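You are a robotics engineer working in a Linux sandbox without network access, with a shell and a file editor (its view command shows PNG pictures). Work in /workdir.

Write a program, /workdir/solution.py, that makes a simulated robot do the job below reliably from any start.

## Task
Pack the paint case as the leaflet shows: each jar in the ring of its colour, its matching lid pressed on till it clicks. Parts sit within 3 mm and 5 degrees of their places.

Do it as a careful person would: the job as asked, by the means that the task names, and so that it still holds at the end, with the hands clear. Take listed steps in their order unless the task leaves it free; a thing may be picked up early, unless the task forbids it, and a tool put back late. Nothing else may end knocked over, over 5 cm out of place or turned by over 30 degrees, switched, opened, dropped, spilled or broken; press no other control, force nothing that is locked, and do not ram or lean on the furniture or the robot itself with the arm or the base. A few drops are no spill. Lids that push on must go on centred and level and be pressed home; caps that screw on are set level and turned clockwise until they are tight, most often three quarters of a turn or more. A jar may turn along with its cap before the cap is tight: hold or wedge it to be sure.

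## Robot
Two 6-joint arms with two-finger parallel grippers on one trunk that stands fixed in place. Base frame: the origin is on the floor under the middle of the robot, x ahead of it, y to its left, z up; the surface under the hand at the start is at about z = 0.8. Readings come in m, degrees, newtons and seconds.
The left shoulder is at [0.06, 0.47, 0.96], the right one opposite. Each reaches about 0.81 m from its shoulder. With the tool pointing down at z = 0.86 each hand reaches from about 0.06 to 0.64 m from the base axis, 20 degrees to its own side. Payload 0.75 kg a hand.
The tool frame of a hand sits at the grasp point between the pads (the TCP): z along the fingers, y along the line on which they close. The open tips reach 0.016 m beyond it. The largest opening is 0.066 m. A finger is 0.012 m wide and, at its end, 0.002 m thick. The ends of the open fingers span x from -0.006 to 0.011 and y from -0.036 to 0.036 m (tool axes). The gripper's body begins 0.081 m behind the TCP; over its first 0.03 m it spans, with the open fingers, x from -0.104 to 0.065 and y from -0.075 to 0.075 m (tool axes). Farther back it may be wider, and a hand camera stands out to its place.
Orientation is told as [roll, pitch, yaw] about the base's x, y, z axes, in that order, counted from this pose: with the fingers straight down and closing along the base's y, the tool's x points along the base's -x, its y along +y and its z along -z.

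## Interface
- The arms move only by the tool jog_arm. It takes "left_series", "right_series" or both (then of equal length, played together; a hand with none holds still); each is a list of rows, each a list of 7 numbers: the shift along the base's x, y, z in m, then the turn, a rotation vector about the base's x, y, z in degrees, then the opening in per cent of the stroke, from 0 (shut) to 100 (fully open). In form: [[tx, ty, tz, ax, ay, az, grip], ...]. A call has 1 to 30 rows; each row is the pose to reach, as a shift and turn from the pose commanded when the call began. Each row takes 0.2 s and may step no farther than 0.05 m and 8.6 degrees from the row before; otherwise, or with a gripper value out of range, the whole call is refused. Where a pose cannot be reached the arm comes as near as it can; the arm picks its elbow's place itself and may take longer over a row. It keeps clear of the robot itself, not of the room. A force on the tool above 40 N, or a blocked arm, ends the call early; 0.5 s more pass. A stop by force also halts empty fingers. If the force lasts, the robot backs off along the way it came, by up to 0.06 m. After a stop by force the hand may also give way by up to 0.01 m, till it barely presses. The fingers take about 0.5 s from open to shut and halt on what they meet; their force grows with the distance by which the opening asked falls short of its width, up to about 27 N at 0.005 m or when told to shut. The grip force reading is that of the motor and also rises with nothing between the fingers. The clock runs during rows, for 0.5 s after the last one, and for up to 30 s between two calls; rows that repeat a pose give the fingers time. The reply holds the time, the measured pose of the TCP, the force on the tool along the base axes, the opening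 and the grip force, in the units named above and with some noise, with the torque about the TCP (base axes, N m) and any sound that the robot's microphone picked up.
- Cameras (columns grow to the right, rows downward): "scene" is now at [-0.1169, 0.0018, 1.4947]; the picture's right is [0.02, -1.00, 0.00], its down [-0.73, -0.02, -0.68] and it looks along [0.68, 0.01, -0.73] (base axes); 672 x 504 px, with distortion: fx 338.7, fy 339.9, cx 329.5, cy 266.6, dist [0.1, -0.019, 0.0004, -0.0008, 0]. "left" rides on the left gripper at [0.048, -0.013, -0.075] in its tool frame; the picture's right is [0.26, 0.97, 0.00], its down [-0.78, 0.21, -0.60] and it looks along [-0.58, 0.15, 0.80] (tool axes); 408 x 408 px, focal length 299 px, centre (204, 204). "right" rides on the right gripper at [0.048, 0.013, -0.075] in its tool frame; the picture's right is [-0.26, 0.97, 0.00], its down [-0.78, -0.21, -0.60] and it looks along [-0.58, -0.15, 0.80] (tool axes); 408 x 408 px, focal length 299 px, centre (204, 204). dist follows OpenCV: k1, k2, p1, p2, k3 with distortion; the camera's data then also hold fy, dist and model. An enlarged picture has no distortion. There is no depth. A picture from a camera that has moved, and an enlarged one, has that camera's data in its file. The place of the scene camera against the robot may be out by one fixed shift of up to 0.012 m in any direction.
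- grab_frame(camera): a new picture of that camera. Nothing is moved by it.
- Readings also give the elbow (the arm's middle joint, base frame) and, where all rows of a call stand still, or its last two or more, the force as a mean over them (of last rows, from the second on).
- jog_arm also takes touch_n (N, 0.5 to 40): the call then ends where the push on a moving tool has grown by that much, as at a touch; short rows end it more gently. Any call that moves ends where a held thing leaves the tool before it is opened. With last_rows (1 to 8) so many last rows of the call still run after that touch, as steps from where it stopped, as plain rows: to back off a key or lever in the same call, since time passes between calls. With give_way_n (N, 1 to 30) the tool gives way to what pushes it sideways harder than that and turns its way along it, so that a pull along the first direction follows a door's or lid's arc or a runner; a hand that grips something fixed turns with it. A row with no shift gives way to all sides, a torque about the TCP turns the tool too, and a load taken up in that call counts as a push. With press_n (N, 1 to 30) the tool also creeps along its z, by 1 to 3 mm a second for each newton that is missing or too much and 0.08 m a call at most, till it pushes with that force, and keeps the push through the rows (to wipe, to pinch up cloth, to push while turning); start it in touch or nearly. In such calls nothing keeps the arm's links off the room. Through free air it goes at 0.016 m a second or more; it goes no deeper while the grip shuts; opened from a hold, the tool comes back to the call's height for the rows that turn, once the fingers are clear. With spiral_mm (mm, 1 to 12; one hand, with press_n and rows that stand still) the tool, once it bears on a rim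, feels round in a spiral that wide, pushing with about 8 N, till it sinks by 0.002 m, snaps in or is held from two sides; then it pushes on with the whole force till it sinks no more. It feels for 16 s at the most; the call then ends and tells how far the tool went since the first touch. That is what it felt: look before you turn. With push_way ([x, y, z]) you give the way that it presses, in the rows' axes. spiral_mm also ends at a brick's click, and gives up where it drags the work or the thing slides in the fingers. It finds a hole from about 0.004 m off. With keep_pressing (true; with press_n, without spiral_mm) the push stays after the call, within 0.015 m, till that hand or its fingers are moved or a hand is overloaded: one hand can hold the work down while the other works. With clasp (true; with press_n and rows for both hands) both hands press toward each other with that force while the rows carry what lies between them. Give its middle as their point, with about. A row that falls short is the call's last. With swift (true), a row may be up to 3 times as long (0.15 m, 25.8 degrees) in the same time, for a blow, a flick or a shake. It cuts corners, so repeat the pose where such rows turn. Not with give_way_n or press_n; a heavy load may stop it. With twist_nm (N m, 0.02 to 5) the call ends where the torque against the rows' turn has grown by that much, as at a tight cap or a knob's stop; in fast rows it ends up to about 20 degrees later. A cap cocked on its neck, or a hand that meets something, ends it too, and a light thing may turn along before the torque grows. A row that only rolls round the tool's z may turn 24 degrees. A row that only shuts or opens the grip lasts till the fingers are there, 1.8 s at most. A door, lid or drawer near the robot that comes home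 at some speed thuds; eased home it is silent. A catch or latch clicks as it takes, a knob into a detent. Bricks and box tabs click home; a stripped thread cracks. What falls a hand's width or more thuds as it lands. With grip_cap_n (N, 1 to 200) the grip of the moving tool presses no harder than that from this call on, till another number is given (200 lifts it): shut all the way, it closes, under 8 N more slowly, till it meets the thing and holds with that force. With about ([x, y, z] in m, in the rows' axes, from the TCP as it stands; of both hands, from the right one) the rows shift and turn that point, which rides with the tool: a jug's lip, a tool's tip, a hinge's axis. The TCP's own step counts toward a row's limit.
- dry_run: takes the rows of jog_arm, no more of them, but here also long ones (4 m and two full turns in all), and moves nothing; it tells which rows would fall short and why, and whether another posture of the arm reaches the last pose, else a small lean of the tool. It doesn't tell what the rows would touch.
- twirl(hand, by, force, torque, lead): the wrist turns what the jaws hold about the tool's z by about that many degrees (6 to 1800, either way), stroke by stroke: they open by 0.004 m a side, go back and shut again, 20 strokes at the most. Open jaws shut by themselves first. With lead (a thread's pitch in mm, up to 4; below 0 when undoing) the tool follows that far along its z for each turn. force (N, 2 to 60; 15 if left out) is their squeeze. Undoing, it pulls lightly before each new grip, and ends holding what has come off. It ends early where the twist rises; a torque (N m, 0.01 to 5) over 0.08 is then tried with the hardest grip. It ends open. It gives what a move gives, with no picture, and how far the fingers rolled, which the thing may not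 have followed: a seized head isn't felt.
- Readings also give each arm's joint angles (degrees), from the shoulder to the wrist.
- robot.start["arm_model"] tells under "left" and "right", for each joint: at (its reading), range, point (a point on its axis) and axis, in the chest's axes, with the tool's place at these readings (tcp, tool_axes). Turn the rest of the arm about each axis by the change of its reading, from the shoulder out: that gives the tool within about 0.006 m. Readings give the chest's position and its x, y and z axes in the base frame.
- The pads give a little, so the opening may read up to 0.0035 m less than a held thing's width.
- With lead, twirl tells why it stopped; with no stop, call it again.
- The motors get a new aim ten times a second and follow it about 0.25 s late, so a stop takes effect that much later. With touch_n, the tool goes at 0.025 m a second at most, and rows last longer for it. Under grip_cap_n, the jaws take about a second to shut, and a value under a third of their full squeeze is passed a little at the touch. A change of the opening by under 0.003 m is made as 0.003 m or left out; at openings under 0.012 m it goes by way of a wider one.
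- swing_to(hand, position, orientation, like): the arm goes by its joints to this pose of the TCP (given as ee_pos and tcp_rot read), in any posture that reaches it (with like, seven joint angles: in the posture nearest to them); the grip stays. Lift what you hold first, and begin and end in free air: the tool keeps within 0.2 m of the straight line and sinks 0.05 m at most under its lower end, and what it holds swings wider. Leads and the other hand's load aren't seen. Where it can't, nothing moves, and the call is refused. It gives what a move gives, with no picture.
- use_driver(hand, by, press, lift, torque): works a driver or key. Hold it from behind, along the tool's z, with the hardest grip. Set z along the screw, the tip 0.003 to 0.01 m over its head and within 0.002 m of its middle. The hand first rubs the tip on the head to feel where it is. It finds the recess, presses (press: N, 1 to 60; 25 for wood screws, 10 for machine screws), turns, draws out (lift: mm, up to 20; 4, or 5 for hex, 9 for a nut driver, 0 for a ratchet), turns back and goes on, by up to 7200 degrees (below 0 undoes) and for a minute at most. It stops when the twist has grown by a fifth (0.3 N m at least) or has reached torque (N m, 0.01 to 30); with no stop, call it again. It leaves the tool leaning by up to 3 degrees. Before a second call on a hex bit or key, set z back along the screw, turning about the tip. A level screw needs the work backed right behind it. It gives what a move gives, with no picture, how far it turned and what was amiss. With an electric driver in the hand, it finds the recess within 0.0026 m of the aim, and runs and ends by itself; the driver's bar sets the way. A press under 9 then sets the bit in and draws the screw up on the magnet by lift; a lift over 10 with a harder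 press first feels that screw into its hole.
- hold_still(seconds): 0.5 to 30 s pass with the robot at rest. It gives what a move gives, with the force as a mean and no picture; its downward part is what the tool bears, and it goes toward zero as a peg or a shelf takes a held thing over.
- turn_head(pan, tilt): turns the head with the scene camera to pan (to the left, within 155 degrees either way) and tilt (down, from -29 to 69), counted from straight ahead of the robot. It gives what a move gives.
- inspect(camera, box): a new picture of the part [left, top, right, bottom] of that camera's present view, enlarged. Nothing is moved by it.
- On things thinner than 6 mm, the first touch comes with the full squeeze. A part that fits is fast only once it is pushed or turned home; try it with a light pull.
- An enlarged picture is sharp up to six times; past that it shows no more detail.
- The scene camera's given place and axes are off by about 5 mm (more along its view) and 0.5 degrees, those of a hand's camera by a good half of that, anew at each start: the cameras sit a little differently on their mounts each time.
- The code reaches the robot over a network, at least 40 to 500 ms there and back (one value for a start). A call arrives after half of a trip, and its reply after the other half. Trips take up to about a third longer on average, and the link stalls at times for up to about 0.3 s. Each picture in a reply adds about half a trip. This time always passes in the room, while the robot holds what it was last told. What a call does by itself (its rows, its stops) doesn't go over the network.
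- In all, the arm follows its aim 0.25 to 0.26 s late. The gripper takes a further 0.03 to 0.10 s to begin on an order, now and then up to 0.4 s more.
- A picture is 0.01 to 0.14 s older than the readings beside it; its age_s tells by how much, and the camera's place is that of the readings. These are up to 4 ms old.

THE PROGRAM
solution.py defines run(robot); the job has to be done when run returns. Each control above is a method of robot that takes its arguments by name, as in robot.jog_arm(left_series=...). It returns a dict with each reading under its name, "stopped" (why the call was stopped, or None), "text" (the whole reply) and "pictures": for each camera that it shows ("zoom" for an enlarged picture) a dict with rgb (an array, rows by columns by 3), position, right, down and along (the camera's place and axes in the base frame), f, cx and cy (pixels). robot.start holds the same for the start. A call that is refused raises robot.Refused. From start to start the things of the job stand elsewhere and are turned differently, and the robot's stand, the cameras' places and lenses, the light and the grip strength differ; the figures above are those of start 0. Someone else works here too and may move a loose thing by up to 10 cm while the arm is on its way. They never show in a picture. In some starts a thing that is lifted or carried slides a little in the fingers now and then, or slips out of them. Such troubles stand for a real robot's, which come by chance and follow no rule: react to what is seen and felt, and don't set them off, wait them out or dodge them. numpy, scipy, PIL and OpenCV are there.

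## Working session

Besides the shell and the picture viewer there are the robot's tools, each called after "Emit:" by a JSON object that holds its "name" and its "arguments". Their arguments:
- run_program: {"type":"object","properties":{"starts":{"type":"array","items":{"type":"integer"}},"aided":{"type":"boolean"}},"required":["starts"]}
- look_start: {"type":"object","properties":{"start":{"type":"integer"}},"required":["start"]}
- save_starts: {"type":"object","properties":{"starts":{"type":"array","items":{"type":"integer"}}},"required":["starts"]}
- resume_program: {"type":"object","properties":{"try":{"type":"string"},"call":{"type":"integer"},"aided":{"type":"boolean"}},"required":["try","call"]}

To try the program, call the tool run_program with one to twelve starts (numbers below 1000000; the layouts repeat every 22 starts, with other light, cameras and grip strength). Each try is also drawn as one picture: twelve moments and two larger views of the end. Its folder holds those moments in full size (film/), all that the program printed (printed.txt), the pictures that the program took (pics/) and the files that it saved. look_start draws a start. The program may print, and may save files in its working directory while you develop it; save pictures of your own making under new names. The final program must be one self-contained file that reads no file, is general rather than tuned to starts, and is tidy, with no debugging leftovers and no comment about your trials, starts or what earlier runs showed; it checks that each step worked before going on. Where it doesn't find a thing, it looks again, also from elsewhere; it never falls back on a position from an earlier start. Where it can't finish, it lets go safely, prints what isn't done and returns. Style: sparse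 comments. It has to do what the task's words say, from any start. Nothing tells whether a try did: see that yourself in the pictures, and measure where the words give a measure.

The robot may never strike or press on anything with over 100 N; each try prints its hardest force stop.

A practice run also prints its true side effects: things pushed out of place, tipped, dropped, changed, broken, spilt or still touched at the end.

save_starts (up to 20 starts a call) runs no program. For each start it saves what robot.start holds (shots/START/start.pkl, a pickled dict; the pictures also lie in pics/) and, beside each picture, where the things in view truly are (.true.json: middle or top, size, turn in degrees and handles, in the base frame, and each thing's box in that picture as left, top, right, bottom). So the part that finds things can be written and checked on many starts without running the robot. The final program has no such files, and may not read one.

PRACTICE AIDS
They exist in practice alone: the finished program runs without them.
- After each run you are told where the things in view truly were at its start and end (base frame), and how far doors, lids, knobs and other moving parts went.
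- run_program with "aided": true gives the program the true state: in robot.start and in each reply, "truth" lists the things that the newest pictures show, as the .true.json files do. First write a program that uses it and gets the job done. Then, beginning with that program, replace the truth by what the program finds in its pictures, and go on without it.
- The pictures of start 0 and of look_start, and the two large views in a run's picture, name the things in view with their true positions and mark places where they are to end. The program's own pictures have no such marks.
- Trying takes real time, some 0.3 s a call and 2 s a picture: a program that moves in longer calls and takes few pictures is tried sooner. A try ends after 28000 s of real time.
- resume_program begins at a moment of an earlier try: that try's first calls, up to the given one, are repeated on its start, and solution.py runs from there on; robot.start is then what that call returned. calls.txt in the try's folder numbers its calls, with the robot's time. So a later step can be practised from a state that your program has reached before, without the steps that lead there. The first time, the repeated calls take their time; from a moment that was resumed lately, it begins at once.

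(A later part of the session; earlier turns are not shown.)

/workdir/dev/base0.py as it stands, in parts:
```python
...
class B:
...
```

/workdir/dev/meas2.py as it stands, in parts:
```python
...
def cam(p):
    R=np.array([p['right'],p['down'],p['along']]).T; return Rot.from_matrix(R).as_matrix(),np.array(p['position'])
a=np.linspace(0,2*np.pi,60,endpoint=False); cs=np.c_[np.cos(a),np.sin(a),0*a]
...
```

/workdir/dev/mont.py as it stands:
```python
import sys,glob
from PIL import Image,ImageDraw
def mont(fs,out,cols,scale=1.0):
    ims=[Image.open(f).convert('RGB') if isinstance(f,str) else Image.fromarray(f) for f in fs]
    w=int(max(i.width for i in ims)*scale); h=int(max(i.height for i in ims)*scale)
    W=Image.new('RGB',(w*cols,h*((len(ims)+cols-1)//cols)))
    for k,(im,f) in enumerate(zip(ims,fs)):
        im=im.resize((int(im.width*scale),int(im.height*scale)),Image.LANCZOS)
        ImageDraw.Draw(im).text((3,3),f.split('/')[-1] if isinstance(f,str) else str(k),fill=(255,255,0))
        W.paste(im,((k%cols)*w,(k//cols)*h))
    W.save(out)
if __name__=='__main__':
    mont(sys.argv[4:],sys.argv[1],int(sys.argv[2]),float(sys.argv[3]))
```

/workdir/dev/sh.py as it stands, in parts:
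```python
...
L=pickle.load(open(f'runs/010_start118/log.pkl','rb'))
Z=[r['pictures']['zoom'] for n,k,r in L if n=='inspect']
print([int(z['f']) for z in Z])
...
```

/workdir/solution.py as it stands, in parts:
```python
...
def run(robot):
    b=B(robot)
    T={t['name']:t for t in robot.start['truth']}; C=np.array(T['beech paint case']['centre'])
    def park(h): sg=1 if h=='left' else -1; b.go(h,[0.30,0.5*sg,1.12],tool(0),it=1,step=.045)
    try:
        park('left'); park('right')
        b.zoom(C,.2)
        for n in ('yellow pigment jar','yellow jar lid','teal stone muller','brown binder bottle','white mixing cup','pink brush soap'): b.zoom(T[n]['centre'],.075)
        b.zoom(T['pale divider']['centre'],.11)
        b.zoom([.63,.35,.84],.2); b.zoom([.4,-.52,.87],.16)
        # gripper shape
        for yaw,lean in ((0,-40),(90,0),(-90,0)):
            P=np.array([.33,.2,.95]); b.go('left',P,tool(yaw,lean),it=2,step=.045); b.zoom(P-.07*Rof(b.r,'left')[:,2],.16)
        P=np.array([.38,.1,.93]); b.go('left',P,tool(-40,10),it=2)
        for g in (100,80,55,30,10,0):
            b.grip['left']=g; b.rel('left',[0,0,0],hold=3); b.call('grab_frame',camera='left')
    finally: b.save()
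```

View /tmp/a.png

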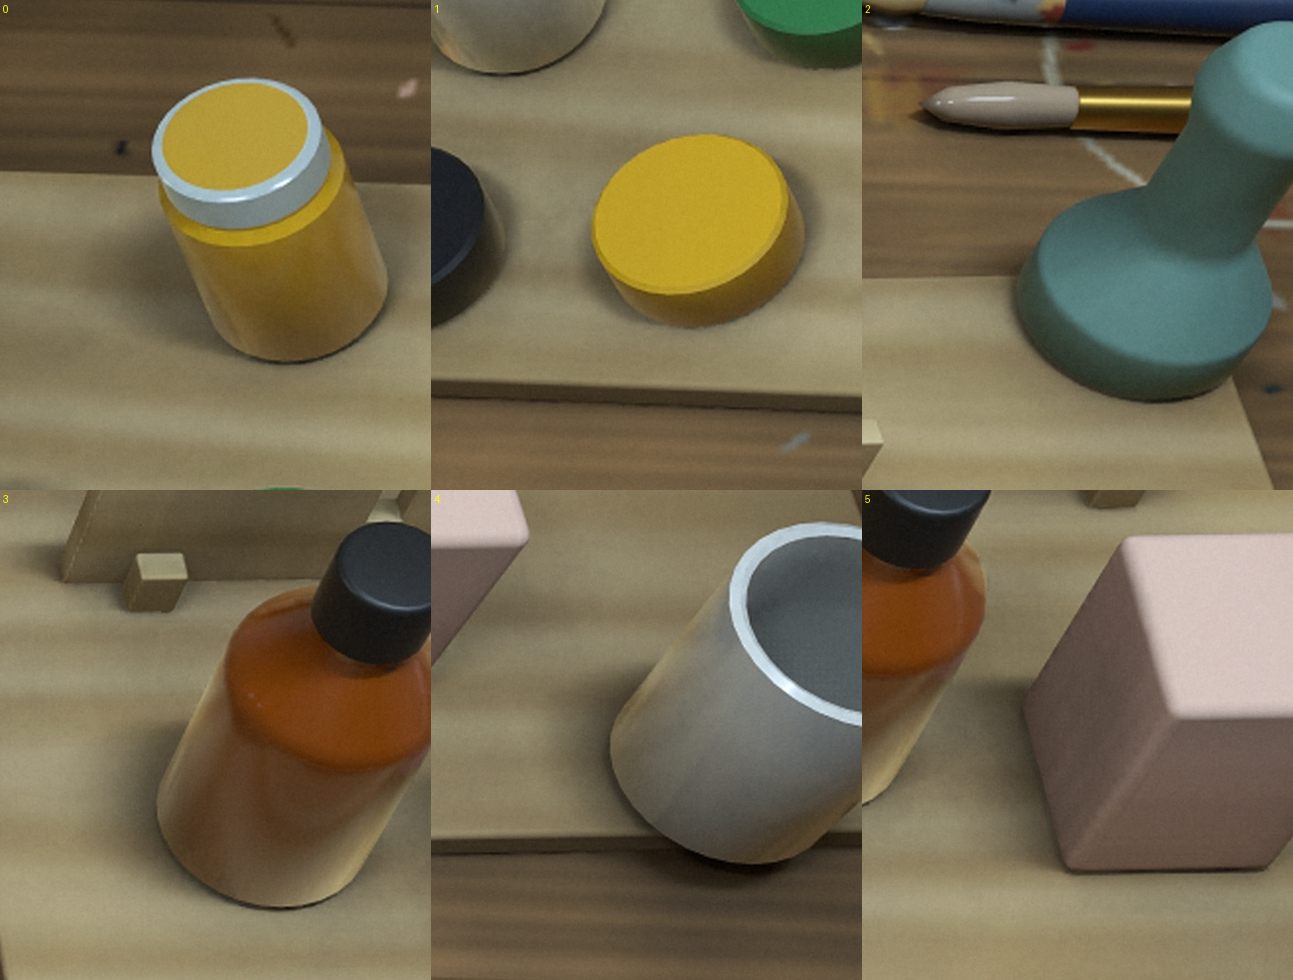

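View /tmp/b.png

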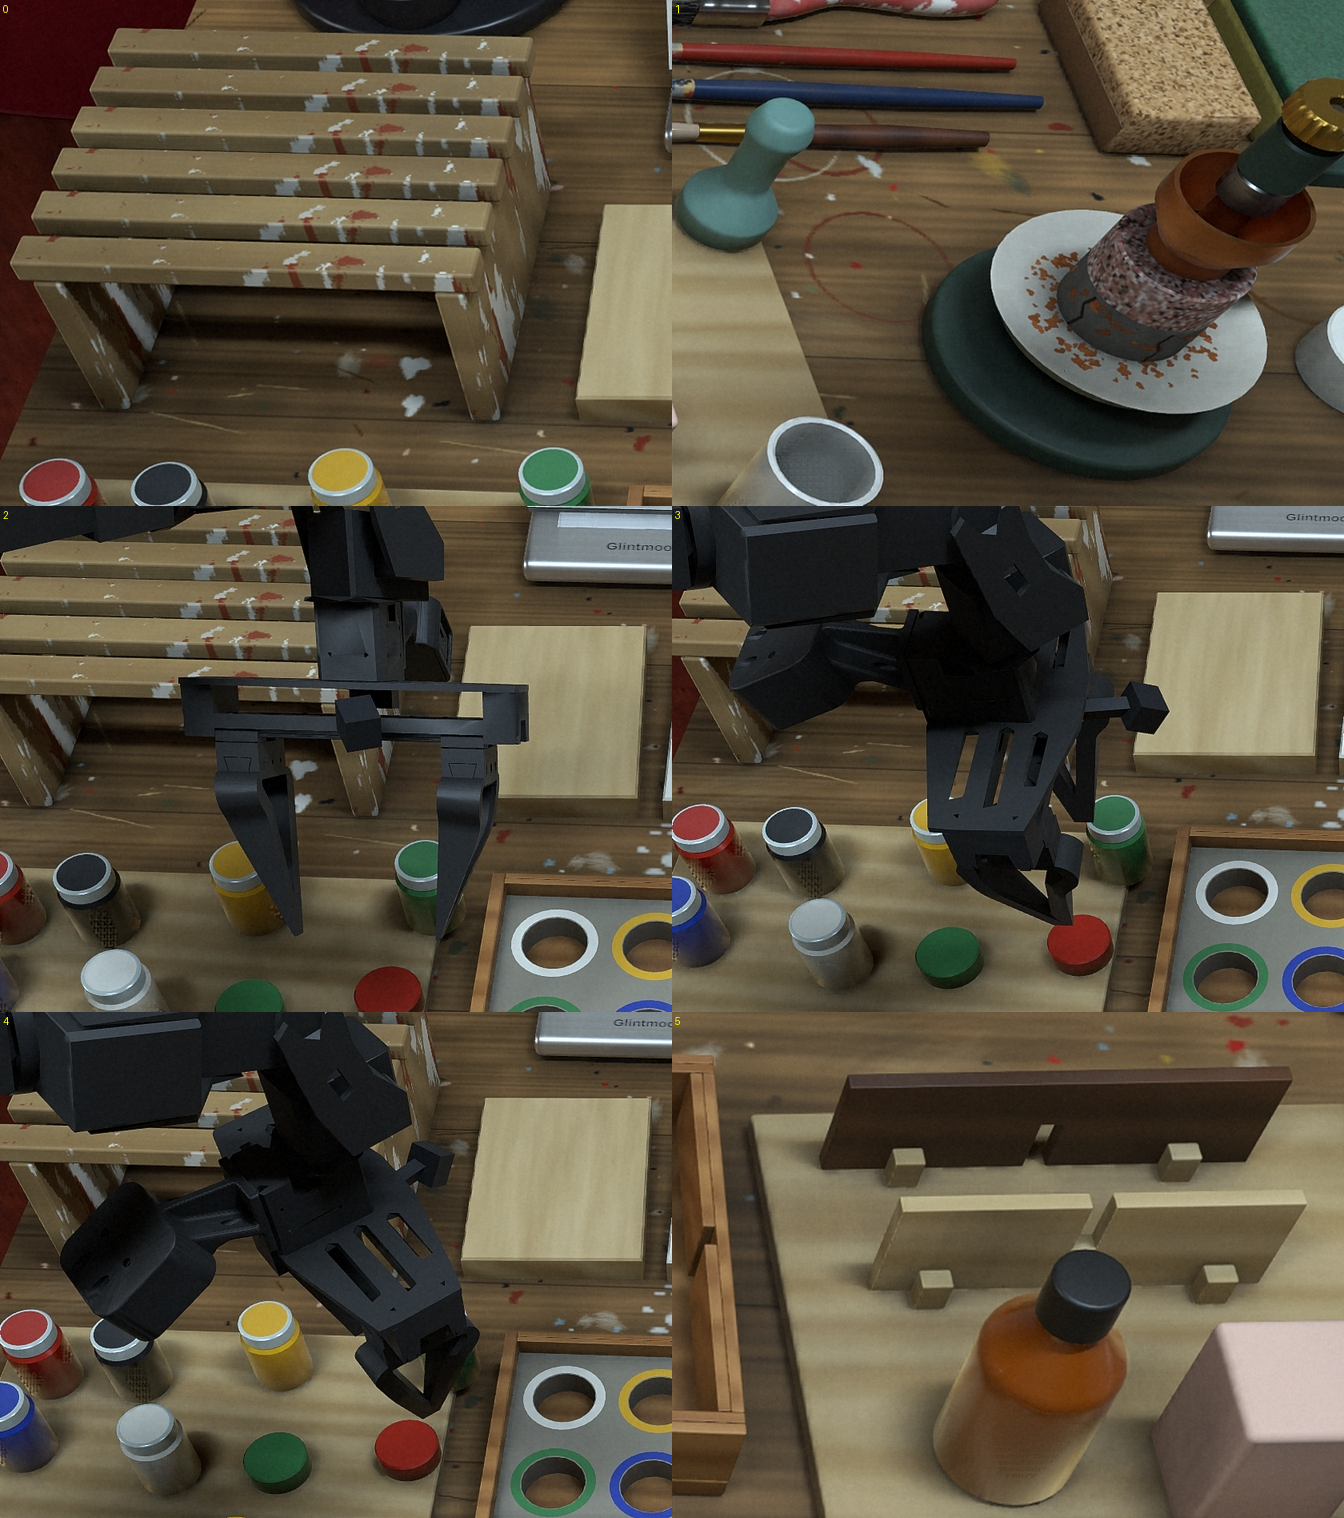

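```bash
mkdir -p /workdir/src; cd /workdir; cat > src/a_geom.py <<'E'
"""Packs the paint case: two dividers, four tools, six jars and their lids."""
import itertools

import cv2
import numpy as np
from scipy.spatial import ConvexHull

MM = 1e-3
DEG = np.pi / 180
TABLE = 0.8
BOARD = 8 * MM
UP = np.array([0.0, 0.0, 1.0])


class Trouble(Exception):
    """A step did not work; the hands are in a state from which it can be tried again."""


# ---------------------------------------------------------------- poses

def unit(v):
    return v / (np.linalg.norm(v, axis=-1, keepdims=True) + 1e-12)


def rot(v):
    return cv2.Rodrigues(np.asarray(v, float))[0]


def rotvec(R):
    v = np.array([R[2, 1] - R[1, 2], R[0, 2] - R[2, 0], R[1, 0] - R[0, 1]]) / 2
    sine, cosine = np.linalg.norm(v), (np.trace(R) - 1) / 2
    if sine < 1e-6:
        return v if cosine > 0 else cv2.Rodrigues(np.ascontiguousarray(R))[0].ravel()
    return v * np.arctan2(sine, cosine) / sine


def rx(a):
    return rot([a, 0, 0])


def ry(a):
    return rot([0, a, 0])


def rz(a):
    return rot([0, 0, a])


def pose(R=None, p=(0, 0, 0)):
    T = np.eye(4)
    if R is not None:
        T[:3, :3] = R
    T[:3, 3] = p
    return T


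def inv(T):
    return pose(T[:3, :3].T, -T[:3, :3].T @ T[:3, 3])


def carry(T, X):
    return X @ T[:3, :3].T + T[:3, 3]


def twist(d):
    return pose(rot(d[3:]), d[:3])


def untwist(T):
    return np.r_[T[:3, 3], rotvec(T[:3, :3])]


def shifted(T, d):
    return pose(T[:3, :3], T[:3, 3] + d)


def raised(T, dz):
    return shifted(T, UP * dz)


def between(A, B, s):
    turn = rotvec(B[:3, :3] @ A[:3, :3].T)
    return pose(rot(turn * s) @ A[:3, :3], A[:3, 3] + (B[:3, 3] - A[:3, 3]) * s)


def gap(A, B):
    return np.linalg.norm(A[:3, 3] - B[:3, 3]), np.linalg.norm(rotvec(A[:3, :3].T @ B[:3, :3]))


def aligning(a, b):
    """The smallest rotation that takes direction a to direction b."""
    axis = np.cross(a, b)
    return rot(unit(axis) * np.arctan2(np.linalg.norm(axis), a @ b))


def tilt(T):
    return np.arccos(np.clip(T[2, 2], -1, 1))


def heading(v):
    return np.arctan2(v[1], v[0])


def wrap(a):
    return (a + np.pi) % (2 * np.pi) - np.pi


def spread(shift, turn):
    return np.diag(np.r_[np.broadcast_to(shift, 3), np.broadcast_to(turn, 3)] ** 2)


def ramp(x, lo, hi):
    return np.clip((x - lo) / (hi - lo), 0, 1)
E
cat > src/b_shapes.py <<'E'


# ---------------------------------------------------------------- colours and shapes

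# hue (middle and half width, degrees), saturation and value ranges
PAINTS = {
    'red': (2, 11, .45, 1.2, .14, 1.2), 'yellow': (43, 9, .68, 1.2, .22, 1.2),
    'green': (132, 28, .32, 1.2, .10, 1.2), 'blue': (229, 18, .36, 1.2, .12, 1.2),
    'white': (0, 200, -1, .20, .45, 1.2), 'black': (0, 200, -1, .42, -1, .33),
    'neck': (0, 200, -1, .22, .26, 1.2), 'grey': (0, 200, -1, .24, .16, .80),
    'teal': (168, 22, .16, .62, .12, 1.2), 'pink': (12, 13, .12, .48, .25, 1.2),
    'amber': (21, 7, .70, 1.2, .15, 1.2), 'walnut': (15, 12, .22, .70, .07, .42),
    'birch': (39, 7, .30, .64, .22, 1.2), 'beech': (28, 7, .46, .88, .13, 1.2),
    'china': (0, 200, -1, .30, .22, 1.2), 'pine': (160, 40, .15, .70, .04, .30),
    'any': (0, 200, -1, 2, -1, 2),
}
PAINT = {name: i for i, name in enumerate(PAINTS)}
PAINT_TABLE = np.array(list(PAINTS.values()), np.float32)
OUTSIDE = -1


def likeness(hsv, paint):
    """How well colours fit a paint, from 0 to 1."""
    hue, width, s0, s1, v0, v1 = np.moveaxis(PAINT_TABLE[paint], -1, 0)
    h, s, v = np.moveaxis(hsv, -1, 0)
    off = np.abs((h - hue + 180) % 360 - 180)
    return (ramp(off, width + 5, width - 1) * ramp(s, s0 - .10, s0 + .02) * ramp(s, s1 + .10, s1 - .02)
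            * ramp(v, v0 - .08, v0 + .02) * ramp(v, v1 + .10, v1 - .02))


class Shape:
    """A rigid shape, held as samples of its edges and its skin and as solids that hide things."""

    def __init__(self, pitch=2 * MM):
        self.pitch = pitch
        self.creases, self.patches, self.cones, self.blocks, self.hulls, self.turned = [], [], [], [], [], []

    def add_edge(self, P, along, n1, n2, d1, d2, paint1, paint2, weight):
        cols = [np.broadcast_to(v, P.shape) for v in (P, along, n1, n2, d1, d2)]
        self.creases.append(np.hstack(cols + [np.tile([PAINT[paint1], PAINT[paint2], weight], (len(P), 1))]))

    def add_skin(self, P, normal, paint, weight=1):
        self.patches.append(np.hstack([P, np.broadcast_to(normal, P.shape),
                                       np.tile([PAINT[paint], weight], (len(P), 1))]))

    def steps(self, length, pitch=None):
        n = max(1, int(round(length / (pitch or self.pitch))))
        return ((np.arange(n) + .5) / n)[:, None]

    def line(self, a, b, n1, n2, paint1, paint2=None, weight=1, convex=True):
        a, b, n1, n2 = (np.array(v, float) for v in (a, b, n1, n2))
        a, b, side = a * MM, b * MM, -1 if convex else 1
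        self.add_edge(a + (b - a) * self.steps(np.linalg.norm(b - a)), unit(b - a), n1, n2,
                      side * unit(n2 - n1 * (n1 @ n2)), side * unit(n1 - n2 * (n1 @ n2)),
                      paint1, paint2 or paint1, weight)
        return self

    def block(self, lo, hi, paint=None, edges=False, bevel=0.0):
        lo, hi, E = np.array(lo, float), np.array(hi, float), np.eye(3)
        self.blocks.append((lo * MM + bevel * MM, hi * MM - bevel * MM))
        for i, side in itertools.product(range(3), (0, 1)) if paint else ():
            j, k = (i + 1) % 3, (i + 2) % 3
            n, base = E[i] * (2 * side - 1), lo + E[i] * (hi - lo) * side
            U, V = np.meshgrid(*(self.steps((hi - lo)[m] * MM, 2.5 * self.pitch) for m in (j, k)))
            self.add_skin((base + (np.outer(U, E[j]) + np.outer(V, E[k])) * (hi - lo)) * MM, n, paint)
            for other in (0, 1) if edges else ():
                n2 = E[j] * (2 * other - 1)
                a = base + E[j] * (hi - lo) * other - (n + n2) * bevel
                self.line(a + E[k] * 3 * bevel, a + E[k] * (hi - lo - 3 * bevel), n, n2, paint)
        return self

    def lathe(self, profile, at=(0, 0), solid=True):
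        """Profile rows: radius, height, paint and weight of the face that follows, weight of the crease."""
        at = np.r_[at, 0] * MM
        pts = np.array([row[:2] for row in profile], float) * MM
        ways = unit(np.diff(pts, axis=0))
        for i, (r, z) in enumerate(pts[:-1]):
            paint, trust, crease = profile[i][2:]
            if r > 0 and i > 0:
                a = 2 * np.pi * self.steps(2 * np.pi * r)
                out = np.hstack([np.cos(a), np.sin(a), 0 * a])
                (r1, z1), (r2, z2) = ways[i - 1], ways[i]
                self.add_edge(at + out * r + UP * z, np.cross(UP, out), out * z1 - UP * r1, out * z2 - UP * r2,
                              -out * r1 - UP * z1, out * r2 + UP * z2, profile[i - 1][2], paint, crease)
            length = np.linalg.norm(pts[i + 1] - pts[i])
            rings = pts[i] + (pts[i + 1] - pts[i]) * self.steps(length, 2 * self.pitch)
            for radius, height in rings if paint != 'any' else ():
                a = 2 * np.pi * self.steps(2 * np.pi * radius, 2 * self.pitch)
                out = np.hstack([np.cos(a), np.sin(a), 0 * a])
                self.add_skin(at + out * radius + UP * height, out * ways[i, 1] - UP * ways[i, 0], paint,
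                              trust * length / len(rings) / (2 * self.pitch))
            if ways[i, 1] > .15 and solid:
                for radius, height in pts[i] + (pts[i + 1] - pts[i]) * self.steps(length):
                    self.cones.append([radius, height, ways[i, 1], -ways[i, 0], PAINT[paint], trust])
        if solid:
            rising = np.r_[True, np.diff(np.maximum.accumulate(pts[:, 1])) > 0]
            rising = rising | np.r_[rising[1:], False]
            self.turned = pts[rising][1:] + np.outer(np.arange(rising.sum() - 1), [0, 1e-7])
        return self

    def hull(self, corners):
        self.hulls.append(ConvexHull(np.array(corners) * MM).equations)
        return self

    def done(self):
        self.creases = np.vstack(self.creases)
        self.patches = np.vstack(self.patches) if self.patches else np.zeros((0, 8))
        self.cones = np.array(self.cones).reshape(-1, 6)
        self.cloud = np.vstack([self.creases[:, :3], self.patches[:, :3]])
        self.lo, self.hi = self.cloud.min(0), self.cloud.max(0)
        self.middle, self.radius = (self.lo + self.hi) / 2, np.linalg.norm(self.hi - self.lo) / 2
        self.round = len(self.turned) > 0
        return self

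    def edges(self, eye):
        """Rows of point, tangent, way inward, paint inside, paint outside, weight, step of the normal."""
        P, along, n1, n2, d1, d2 = np.split(self.creases[:, :18], 6, axis=1)
        p1, p2, weight = self.creases[:, 18:].T
        sight = unit(eye - P)
        c1, c2 = (n1 * sight).sum(1), (n2 * sight).sum(1)
        both = (c1 > 0) & (c2 > 0)
        first = np.where(both, c1 > c2, c1 > 0)[:, None]
        rows = np.column_stack([
            P, along, np.where(first, d1, d2), np.where(first[:, 0], p1, p2),
            np.where(both, np.where(first[:, 0], p2, p1), OUTSIDE), np.where(both, weight, 1),
            np.where(first, n1 - n2, n2 - n1) * both[:, None]])
        rows = rows[((c1 > 0) | (c2 > 0)) & (rows[:, 11] > 0)]
        r, z, nr, nz, paint, trust = self.cones.T
        cosine = (r - nz * (eye[2] - z) / nr) / (np.hypot(eye[0], eye[1]) + 1e-9)
        for side in (1, -1):
            a = heading(eye) + side * np.arccos(np.clip(cosine, -1, 1))
            out = np.c_[np.cos(a), np.sin(a), 0 * a]
            rim = np.column_stack([out * r[:, None] + np.outer(z, UP), np.outer(nr, UP) - out * nz[:, None],
                                   -out * nr[:, None] - np.outer(nz, UP), paint, 0 * a + OUTSIDE, trust, 0 * out])
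            rows = np.vstack([rows, rim[abs(cosine) < .98]])
        return rows

    def hides(self, X, eye, slack):
        """Whether the lines from the points X to the eye pass through the shape, grown by -slack."""
        ray = eye - X
        ray = np.where(abs(ray) < 1e-9, 1e-9, ray)

        def span(lo, hi):
            a, b = (lo + slack - X) / ray, (hi - slack - X) / ray
            return np.maximum(np.minimum(a, b).max(1), 0), np.minimum(np.maximum(a, b).min(1), 1)

        hidden = np.zeros(len(X), bool)
        for lo, hi in self.blocks:
            hidden |= np.less(*span(lo, hi))
        for planes in self.hulls:
            rate = ray @ planes[:, :3].T
            t = -(X @ planes[:, :3].T + planes[:, 3] + slack) / np.where(abs(rate) < 1e-12, 1e-12, rate)
            hidden |= np.where(rate < 0, t, 0).max(1).clip(0) < np.where(rate >= 0, t, 1).min(1)
        if self.round:
            t0, t1 = span(self.lo, self.hi)
            near = np.flatnonzero(t0 < t1)
            t = t0[near, None] + (t1 - t0)[near, None] * np.linspace(0, 1, 24) ** 1.5
            Y = X[near, None] + ray[near, None] * t[..., None]
            limit = np.interp(Y[..., 2], self.turned[:, 1], self.turned[:, 0])
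            hidden[near] |= (np.hypot(Y[..., 0], Y[..., 1]) < limit - slack).any(1)
        return hidden
E
cat > src/c_models.py <<'E'


# The case's frame: x along it toward the compartments, y away from its label; in mm.
RIM, FLOOR, INSERT, GROOVE = 35, 8, 24.5, 3.6
RINGS = {'white': (-120, 32), 'yellow': (-62, 32), 'red': (-4, 32),
         'green': (-120, -32), 'blue': (-62, -32), 'black': (-4, -32)}
BAYS = {'muller': (62, 35), 'bottle': (124, 35), 'cup': (62, -35), 'soap': (124, -35)}
CROSSING = 93


def case_shape():
    s = Shape(2.5 * MM)
    X, Y, Z = np.eye(3)
    for colour, at in RINGS.items():
        s.lathe([(27, INSERT, 'grey', 1, 0), (25, INSERT, colour, 1, 1), (19.2, INSERT, 'any', 0, 0),
                 (18.6, INSERT)], at, solid=False)
    s.block((-160, -75, 0), (160, 75, FLOOR)).block((-152, -67, 0), (26, 67, INSERT))
    s.block((-160, -75, 0), (-152, 75, RIM)).block((26, -67, 0), (30, 67, RIM)).block((156, -75, 0), (160, 75, RIM))
    for v in (-1, 1):
        s.block((-160, min(71 * v, 75 * v), 0), (160, max(71 * v, 75 * v), RIM))
        s.line((-160, 75 * v, RIM), (160, 75 * v, RIM), Z, Y * v, 'beech')
        s.line((160 * v, -75, RIM), (160 * v, 75, RIM), Z, X * v, 'beech')
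        s.line((-152, 67 * v, INSERT), (26, 67 * v, INSERT), Z, -Y * v, 'grey', 'beech', .5, convex=False)
        s.line((-150, 67 * v, RIM), (24, 67 * v, RIM), Z, -Y * v, 'beech')
        s.line((-63 + 89 * v, -65, RIM), (-63 + 89 * v, 65, RIM), Z, -X * v, 'beech')
        for w in (-1, 1):
            s.line((160 * w, 75 * v, 2), (160 * w, 75 * v, RIM), X * w, Y * v, 'beech', weight=.3)
            u0, u1, far = CROSSING + GROOVE * w, CROSSING + 59 * w, 160 if w > 0 else -160
            s.block((min(u0, far), min(67 * v, 71 * v), 0), (max(u0, far), max(67 * v, 71 * v), RIM))
            s.line((u0, 67 * v, RIM), (u1, 67 * v, RIM), Z, -Y * v, 'beech')
            s.line((u0, 67 * v, FLOOR), (u1, 67 * v, FLOOR), Z, -Y * v, 'beech', weight=.5, convex=False)
            s.line((u0, 67 * v, RIM), (u0, 71 * v, RIM), Z, -X * w, 'beech')
            s.line((u0, 67 * v, FLOOR + 2), (u0, 67 * v, RIM), -Y * v, -X * w, 'beech', weight=.5)
            v0, v1, u2 = GROOVE * v, 67 * v, CROSSING + 63 * w
            s.block((min(u1, u2), min(v0, v1), 0), (max(u1, u2), max(v0, v1), RIM))
            s.line((u1, v0, RIM), (u1, v1, RIM), Z, -X * w, 'beech')
            s.line((u1, v0, FLOOR), (u1, v1, FLOOR), Z, -X * w, 'beech', weight=.5, convex=False)
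            s.line((u1, v0, RIM), (u2, v0, RIM), Z, -Y * v, 'beech')
            s.line((u1, v0, FLOOR + 2), (u1, v0, RIM), -X * w, -Y * v, 'beech', weight=.5)
    return s.done()


def divider_shape(length, paint, notch_up):
    s = Shape()
    X, Y, Z = np.eye(3)
    h, notch, face = length / 2, 3.6, 1 if notch_up else -1
    mouth, back = 20 + 20 * face, 20 - 20 * face
    s.block((-notch, -3, min(20, back)), (notch, 3, max(20, back)), paint)
    for u in (-1, 1):
        s.block((min(u * notch, u * h), -3, 0), (max(u * notch, u * h), 3, 40), paint)
        s.line((-h, 3 * u, back), (h, 3 * u, back), -Z * face, Y * u, paint)
        s.line((-notch, 3 * u, 20), (notch, 3 * u, 20), Z * face, Y * u, paint)
        s.line((u * h, -3, back), (u * h, 3, back), -Z * face, X * u, paint)
        s.line((u * h, -3, mouth), (u * h, 3, mouth), Z * face, X * u, paint)
        s.line((u * notch, -3, mouth), (u * notch, 3, mouth), Z * face, -X * u, paint)
        for v in (-1, 1):
            s.line((u * notch, 3 * v, mouth), (u * h, 3 * v, mouth), Z * face, Y * v, paint)
            s.line((u * h, 3 * v, 0), (u * h, 3 * v, 40), X * u, Y * v, paint, weight=.4)
            s.line((u * notch, 3 * v, 20), (u * notch, 3 * v, mouth), -X * u, Y * v, paint, weight=.4)
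    return s.done()


def jar_shape(c):
    return Shape().lathe([(0, 0, c, 1, 0), (17, 0, c, .3, 0), (18, 1, c, .5, 0), (18, 36, c, 1, 0),
                          (16, 38, 'neck', 1, 1), (16, 45.5, 'neck', 1, 0), (15.5, 46, 'neck', 1, 0),
                          (13.7, 46, c, 1, .3 if c == 'white' else 1), (0, 46)]).done()


def lid_shape(c):
    return Shape().lathe([(0, 0, c, 1, 0), (19, 0, c, .6, .5), (19, 12, c, 1, .4), (18, 13, c, 1, 0),
                          (0, 13)]).done()


def tool_shapes():
    return {
        'muller': Shape().lathe([(r, z, 'teal', 1, 0) for r, z in (
            (0, 0), (21.5, 0), (22.5, 2), (22.5, 10), (21, 14), (10.5, 26), (10, 50), (13, 58), (13, 65),
            (9, 71), (0, 72))]).done(),
        'bottle': Shape().lathe([(0, 0, 'amber', .5, 0), (20.5, 0, 'amber', .3, 0), (21.5, 1.5, 'amber', .4, 0),
                                 (21.5, 54, 'amber', 1, 0), (19, 60, 'amber', 1, 0), (9, 68, 'amber', 1, 0),
                                 (9, 70, 'black', 1, 0), (11, 70, 'black', 1, 1), (11, 85, 'black', 1, 0),
                                 (10, 86, 'black', 1, 0), (0, 86)]).done(),
        'cup': Shape().lathe([(0, 0, 'china', 1, 0), (21, 0, 'china', .6, 0), (22, 1.5, 'china', .7, 0),
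                              (23, 56, 'white', 1, 1), (20, 56, 'any', 1, 1), (19.9, 50)]).done(),
        'soap': Shape().block((-21, -21, 0), (21, 21, 58), 'pink', edges=True, bevel=.6).done(),
    }
E
cat > src/d_vision.py <<'E'


# ---------------------------------------------------------------- pictures

def camera_pose(shot):
    U, _, V = np.linalg.svd(np.array([shot['right'], shot['down'], shot['along']], float).T)
    return pose(U @ V, shot['position'])


def sample(image, uv):
    uv = (uv - .5).astype(np.float32)
    flat = uv.reshape(-1, 1, 2) if uv.ndim == 2 else uv
    out = cv2.remap(image, flat, None, cv2.INTER_LINEAR, borderMode=cv2.BORDER_REPLICATE)
    return out[:, 0] if uv.ndim == 2 else out


class Picture:
    """An undistorted picture; arm is the arm that carries its camera, if any, and q that arm's readings."""

    def __init__(self, shot, balance=1.0, arm=None, q=None):
        self.f, self.centre = shot['f'], np.array([shot['cx'], shot['cy']])
        self.arm, self.q = arm, q
        self.rgb = cv2.GaussianBlur((shot['rgb'] * np.asarray(balance) / 255).astype(np.float32), (0, 0), .8)
        self.size = np.array(self.rgb.shape[1::-1])
        self.hsv = cv2.cvtColor(self.rgb, cv2.COLOR_RGB2HSV)
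        light = np.sqrt(self.rgb + .03)
        self.dx = cv2.Sobel(light, cv2.CV_32F, 1, 0, scale=1 / 8)
        self.dy = cv2.Sobel(light, cv2.CV_32F, 0, 1, scale=1 / 8)

    def project(self, X):
        return X[..., :2] / np.maximum(X[..., 2:], 1e-3) * self.f + self.centre

    def ray(self, uv):
        d = (np.asarray(uv) - self.centre) / self.f
        return unit(np.concatenate([d, np.ones(d.shape[:-1] + (1,))], -1))

    def holds(self, uv, margin=3):
        return ((uv > margin) & (uv < self.size - margin)).all(-1)

    def colour(self, uv):
        ij = np.clip(uv.astype(int), 0, self.size - 1)
        return self.hsv[ij[..., 1], ij[..., 0]]

    def blend(self, uv):
        return cv2.cvtColor(sample(self.rgb, uv), cv2.COLOR_RGB2HSV)


def stitch(shots):
    """Joins enlarged pictures of one camera at one scale and one exposure."""
    f = float(np.median([s['f'] for s in shots]))
    boxes = np.array([np.r_[-s['cx'], -s['cy'], s['rgb'].shape[1] - s['cx'], s['rgb'].shape[0] - s['cy']]
                      * f / s['f'] for s in shots])
    corner = boxes[:, :2].min(0)
    size = tuple(int(v) for v in boxes[:, 2:].max(0) - corner)
    whole, filled = np.zeros(size[::-1] + (3,), np.float32), np.zeros(size[::-1], bool)
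    for i in np.argsort(np.linalg.norm((boxes[:, :2] + boxes[:, 2:]) / 2 - corner - np.array(size) / 2, axis=1)):
        s, k = shots[i], f / shots[i]['f']
        M = np.c_[np.eye(2) * k, (.5 - np.array([s['cx'], s['cy']])) * k - corner - .5]
        tile = cv2.warpAffine(s['rgb'].astype(np.float32), M, size)
        area = cv2.warpAffine(np.ones(s['rgb'].shape[:2], np.float32), M, size) > .999
        shared = area & filled
        if shared.sum() > 200:
            tile *= whole[shared].mean() / tile[shared].mean()
        whole[area & ~filled] = tile[area & ~filled]
        filled |= area
    return {'rgb': whole, 'f': f, 'cx': -corner[0], 'cy': -corner[1]}


class Sight:
    """A shape as one picture should show it. Poses are in the camera's frame."""

    def __init__(self, pic, shape, up, screens=()):
        self.pic, self.shape, self.up, self.screens = pic, shape, up, screens

    def seen(self, T, P):
        X = carry(T, P)
        ok = (X[:, 2] > .02) & self.pic.holds(self.pic.project(X))
        ok[ok] = ~self.shape.hides(P[ok], inv(T)[:3, 3], .4 * MM)
        for shape, S, slack in self.screens:
            back = inv(S)
            ok[ok] = ~shape.hides(carry(back, X[ok]), back[:3, 3], slack)
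        return ok

    def outline(self, T, most=500):
        """The edge samples in view, their pixels, and their outward normals in the picture."""
        E = self.shape.edges(inv(T)[:3, 3])
        E = E[self.seen(T, E[:, :3])]
        uv = self.pic.project(carry(T, E[:, :3]))
        along, inward = (self.pic.project(carry(T, E[:, :3] + E[:, k:k + 3] * 1e-4)) - uv for k in (3, 6))
        normal = unit(along[:, ::-1] * [1, -1])
        normal *= np.where((normal * inward).sum(1) > 0, -1, 1)[:, None]
        scale = np.linalg.norm(along, axis=1) * self.shape.pitch / 1e-4
        E[:, 11] *= np.minimum(scale / 2.5, 1)
        keep = slice(None) if len(E) <= most else np.linspace(0, len(E) - 1, most).astype(int)
        return E[keep], uv[keep], normal[keep]

    def skin(self, T):
        S = self.shape.patches
        facing = (S[:, 3:6] * unit(inv(T)[:3, 3] - S[:, :3])).sum(1)
        S, facing = S[facing > .15], facing[facing > .15]
        ok = self.seen(T, S[:, :3])
        return self.pic.project(carry(T, S[ok, :3])), S[ok, 6].astype(int), S[ok, 7] * facing[ok]

    def jacobian(self, T, P, normal):
        X = carry(T, P)
        row = np.c_[normal, -(normal * X[:, :2]).sum(1) / X[:, 2]] * self.pic.f / X[:, 2:] @ T[:3, :3]
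        return np.c_[row, np.cross(P, row)]

    def candidates(self, T, E, uv, normal, reach):
        """The likeliest edges along each normal: their offsets in pixels and their merit."""
        pic = self.pic
        t = np.arange(-np.ceil(reach) - 1, np.ceil(reach) + 1.1, .5)
        across, along = normal[:, None], normal[:, None, ::-1] * [1, -1]
        pts = uv[:, None] + across * t[:, None]
        dx, dy = (sum(sample(g, pts + along * k) for k in (-1.2, 0, 1.2)) / 3 for g in (pic.dx, pic.dy))
        slope = dx * across[..., :1] + dy * across[..., 1:]
        g = np.linalg.norm(slope, axis=2)
        askew = np.linalg.norm(dx * along[..., :1] + dy * along[..., 1:], axis=2)
        inside, outside = E[:, 9:10].astype(int), E[:, 10:11].astype(int)
        within, beyond = pic.blend(pts - across * 1.8), pic.blend(pts + across * 1.8)
        fits = np.maximum(likeness(within, inside), likeness(pic.blend(pts - across * 3.5), inside) * .8)
        merit = g ** 2 / (g ** 2 + .012 ** 2) * ramp(askew / (g + 1e-6), .9, .35) * (.2 + .8 * fits)
        merit *= np.where(outside == OUTSIDE, 1 - .3 * likeness(beyond, inside), .3 + .7 * likeness(beyond, outside))
        # Of two faces of one paint, the one that looks upward is the brighter.
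        step = (E[:, 12:15] @ T[:3, :3].T @ self.up)[:, None]
        merit *= np.where((inside == outside) & (abs(step) > .4) & (slope.sum(2) * step > 0), .15, 1)
        merit *= .5 + .5 * g / (cv2.dilate(g.astype(np.float32), np.ones((1, 13), np.uint8)) + 1e-6)
        a, b, c = g[:, :-2], g[:, 1:-1], g[:, 2:]
        merit = (merit * pic.holds(pts, 2))[:, 1:-1] * ((b > a) & (b >= c))
        where = t[1:-1] + .25 * (a - c) / np.minimum(a - 2 * b + c, -1e-9)
        best = np.argsort(-merit, axis=1)[:, :2 + int(reach / 4)]
        merit = np.take_along_axis(merit, best, 1)
        return np.take_along_axis(where, best, 1) * (merit > 0), merit

    def fit(self, T0, cov, start=None, widest=22):
        """The twist of T0 that best lays the shape on the picture, its information, and the share confirmed."""
        prior = np.linalg.inv(cov)
        d = np.zeros(6) if start is None else start
        for stage in range(4):
            T = T0 @ twist(d)
            E, uv, normal = self.outline(T, 500 if stage else 260)
            if len(E) < 15:
                return d, np.zeros((6, 6)), 0.0
            J, weight = self.jacobian(T, E[:, :3], normal), E[:, 11]
            doubt = np.sqrt(np.percentile(np.einsum('ni,ij,nj->n', J, cov, J), 80))
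            reach = np.clip(2.7 * doubt + 1, 3, widest) if stage == 0 else (4, 2.5, 2)[stage - 1]
            where, merit = self.candidates(T, E, uv, normal, reach)
            trust = min(1, 24 / weight.sum())
            steps = np.zeros((1, 6))

            def votes(sigma):
                return merit * np.exp(-.5 * ((where - (steps @ J.T)[..., None]) / sigma) ** 2)

            def worth(sigma):
                return (np.log(votes(sigma).sum(2) + .08) @ weight * trust
                        - .5 * np.einsum('ki,ij,kj->k', d + steps, prior, d + steps))

            sigmas = (1.2, .8, .6) if stage == 1 else (.7, .5, .5)
            if stage == 0:
                rng = np.random.default_rng(0)
                steps = rng.standard_normal((int(60 + 25 * reach), 6)) @ np.linalg.cholesky(cov).T
                steps *= np.linspace(0, 1.4, len(steps))[:, None] ** .5
                wide = max(1.2, reach / 5)
                steps = steps[np.argsort(-worth(wide))[:14]]
                sigmas = np.geomspace(wide, 1, 7)
            for sigma in sigmas:
                v = votes(sigma)
                v /= v.sum(2, keepdims=True) + .08
                w = weight * trust / sigma ** 2
                info = np.einsum('kn,ni,nj->kij', v.sum(2) * w, J, J, optimize=True)
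                steps = np.linalg.solve(info + prior, (((v * where).sum(2) * w) @ J - d @ prior)[..., None])[..., 0]
            best = int(np.argmax(worth(sigmas[-1])))
            d = untwist(twist(d) @ twist(steps[best]))
        blur = np.hypot(.25, .12 * MM * self.pic.f / np.linalg.norm(T[:3, 3]))
        share = np.minimum(votes(.9)[0].sum(1) / .5, 1) @ weight / weight.sum()
        return d, info[0] * (.5 / blur) ** 2 * .6, float(share)

    def painted(self, T):
        """The share of the skin in view that has its colour, and how much skin is in view."""
        uv, paint, weight = self.skin(T)
        if len(uv) == 0:
            return 0.0, 0.0
        return float(likeness(self.pic.colour(uv), paint) @ weight / (weight.sum() + 1e-9)), float(weight.sum())
E
cat > build.sh <<'E'
#!/bin/bash
cd /workdir; cat src/[a-z]_*.py > dev/lib.py
E
chmod +x build.sh; ./build.sh; cat > dev/util.py <<'E'
import sys,pickle; sys.path.insert(0,'/workdir/dev')
from lib import *
from mont import mont
np.set_printoptions(precision=2,suppress=True,linewidth=170)
def load(run): return pickle.load(open(f'/workdir/runs/{run}/log.pkl','rb'))
def zooms(L): return [r['pictures']['zoom'] for n,k,r in L if n=='inspect']
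def truth(L):
    T={}
    for n,k,r in L[::-1]:
        for t in r.get('truth',[]): T[t['name'].replace(' pigment','').replace('jar lid','lid').replace('teal stone ','').replace('brown binder ','').replace('white mixing ','').replace('pink brush ','').replace('beech paint ','')]=t
    return T
def overlay(pic,items,scale=2,crop=None,gain=1):
    im=cv2.resize((np.clip(pic.rgb*gain,0,1)*255).astype('u1'),None,fx=scale,fy=scale,interpolation=cv2.INTER_CUBIC); A=[]
    for sight,T in items:
        E,uv,n=sight.outline(T,3000); A.append(uv)
        for u in uv: cv2.circle(im,tuple(((u*scale-.5)*16).astype(int)),12,(0,255,255),-1,cv2.LINE_AA,4)
    if crop is not None and len(np.vstack(A)):
        A=np.vstack(A); lo=np.maximum((A.min(0)-crop)*scale,0).astype(int); hi=((A.max(0)+crop)*scale).astype(int); im=im[lo[1]:hi[1],lo[0]:hi[0]]
    return im
E
cat > dev/t1.py <<'E'
from util import *
import time
L=load('010_start118'); Z=zooms(L); TR=truth(L); C=camera_pose(Z[0])
up=C[:3,:3].T@UP
def tp(n): t=TR[n]; return pose(rz(t['yaw']*DEG),[*t['centre'][:2],t['foot_top_z'][0]])
pic=Picture(Z[0]); s=Sight(pic,case_shape(),up); T=inv(C)@tp('case')
for k in range(2):
    t=time.time(); d,info,sh=s.fit(T,spread(.008,.01) if k==0 else spread(.003,.005),widest=30); T=T@twist(d); print(d*1e3,sh,time.time()-t,np.sqrt(np.diag(np.linalg.inv(info)))*1e3)
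C=tp('case')@inv(T); ims=[overlay(pic,[(s,T)],2,10)]
mont(ims,'/tmp/a.png',1)
sh=dict(tool_shapes()); sh['yellow jar']=jar_shape('yellow'); sh['yellow lid']=lid_shape('yellow'); sh['pale divider']=divider_shape(125,'birch',True); sh['dark divider']=divider_shape(141,'walnut',False)
ims=[]
for n,z in zip(['yellow jar','yellow lid','muller','bottle','cup','soap','pale divider','dark divider'],Z[1:8]+[Z[7]]):
    pic=Picture(z); s=Sight(pic,sh[n],up); T=inv(C)@tp(n)
    d,info,q=s.fit(T,spread([.002,.002,.0003],[.002,.002,.02])); T=T@twist(d); print(n,d*1e3,q,s.painted(T)); im=overlay(pic,[(s,T)],2 if 'div' not in n else 1,10); ims.append(im)
mont(ims,'/tmp/b.png',4,.7)
E
cd dev; python3 t1.py
```

```text
[14.78  1.97  8.49 15.44 -4.92  3.22] 0.7666233270214285 0.07890534400939941 [0.12 0.5  0.59 2.11 3.45 2.58]
[ 1.2  -4.84  6.01 -8.2  -3.58 -2.76] 0.9452884123637789 0.048981666564941406 [0.08 0.36 0.42 1.89 2.5  1.83]
yellow jar [ 0.11 -0.51  0.09 -0.4  -0.12  0.  ] 0.6734872794293514 (0.7790959503873244, 80.42384771972499)
yellow lid [-0.23  0.04 -0.15 -1.34 -0.85  0.  ] 0.6955036118137349 (0.9353041955339928, 66.15994269966748)
muller [-1.39  1.21  0.07 -0.72  0.11 -0.  ] 0.24481645484703543 (0.8228836806038036, 131.87695197167986)
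bottle [-0.78 -1.18 -0.02  2.64  3.25 -0.  ] 0.520550646861043 (0.6556696056044446, 116.99732991979403)
cup [-1.62 -1.3   0.09  0.55  0.34  0.  ] 0.7437419012547637 (0.9150587066274027, 82.92060624871999)
soap [  0.33   0.37  -0.2    0.4   -0.14 -40.52] 0.44838166494106824 (0.8444612045405125, 131.3941758211878)
pale divider [ 1.17  0.65 -0.04 -0.42  0.3  -1.15] 0.6523211022588403 (0.7834350848525659, 133.42238894733455)
dark divider [ 0.9   0.7  -0.13  1.48  0.62 -0.03] 0.7460645811431704 (0.45145304944022824, 150.3097764193182)
```

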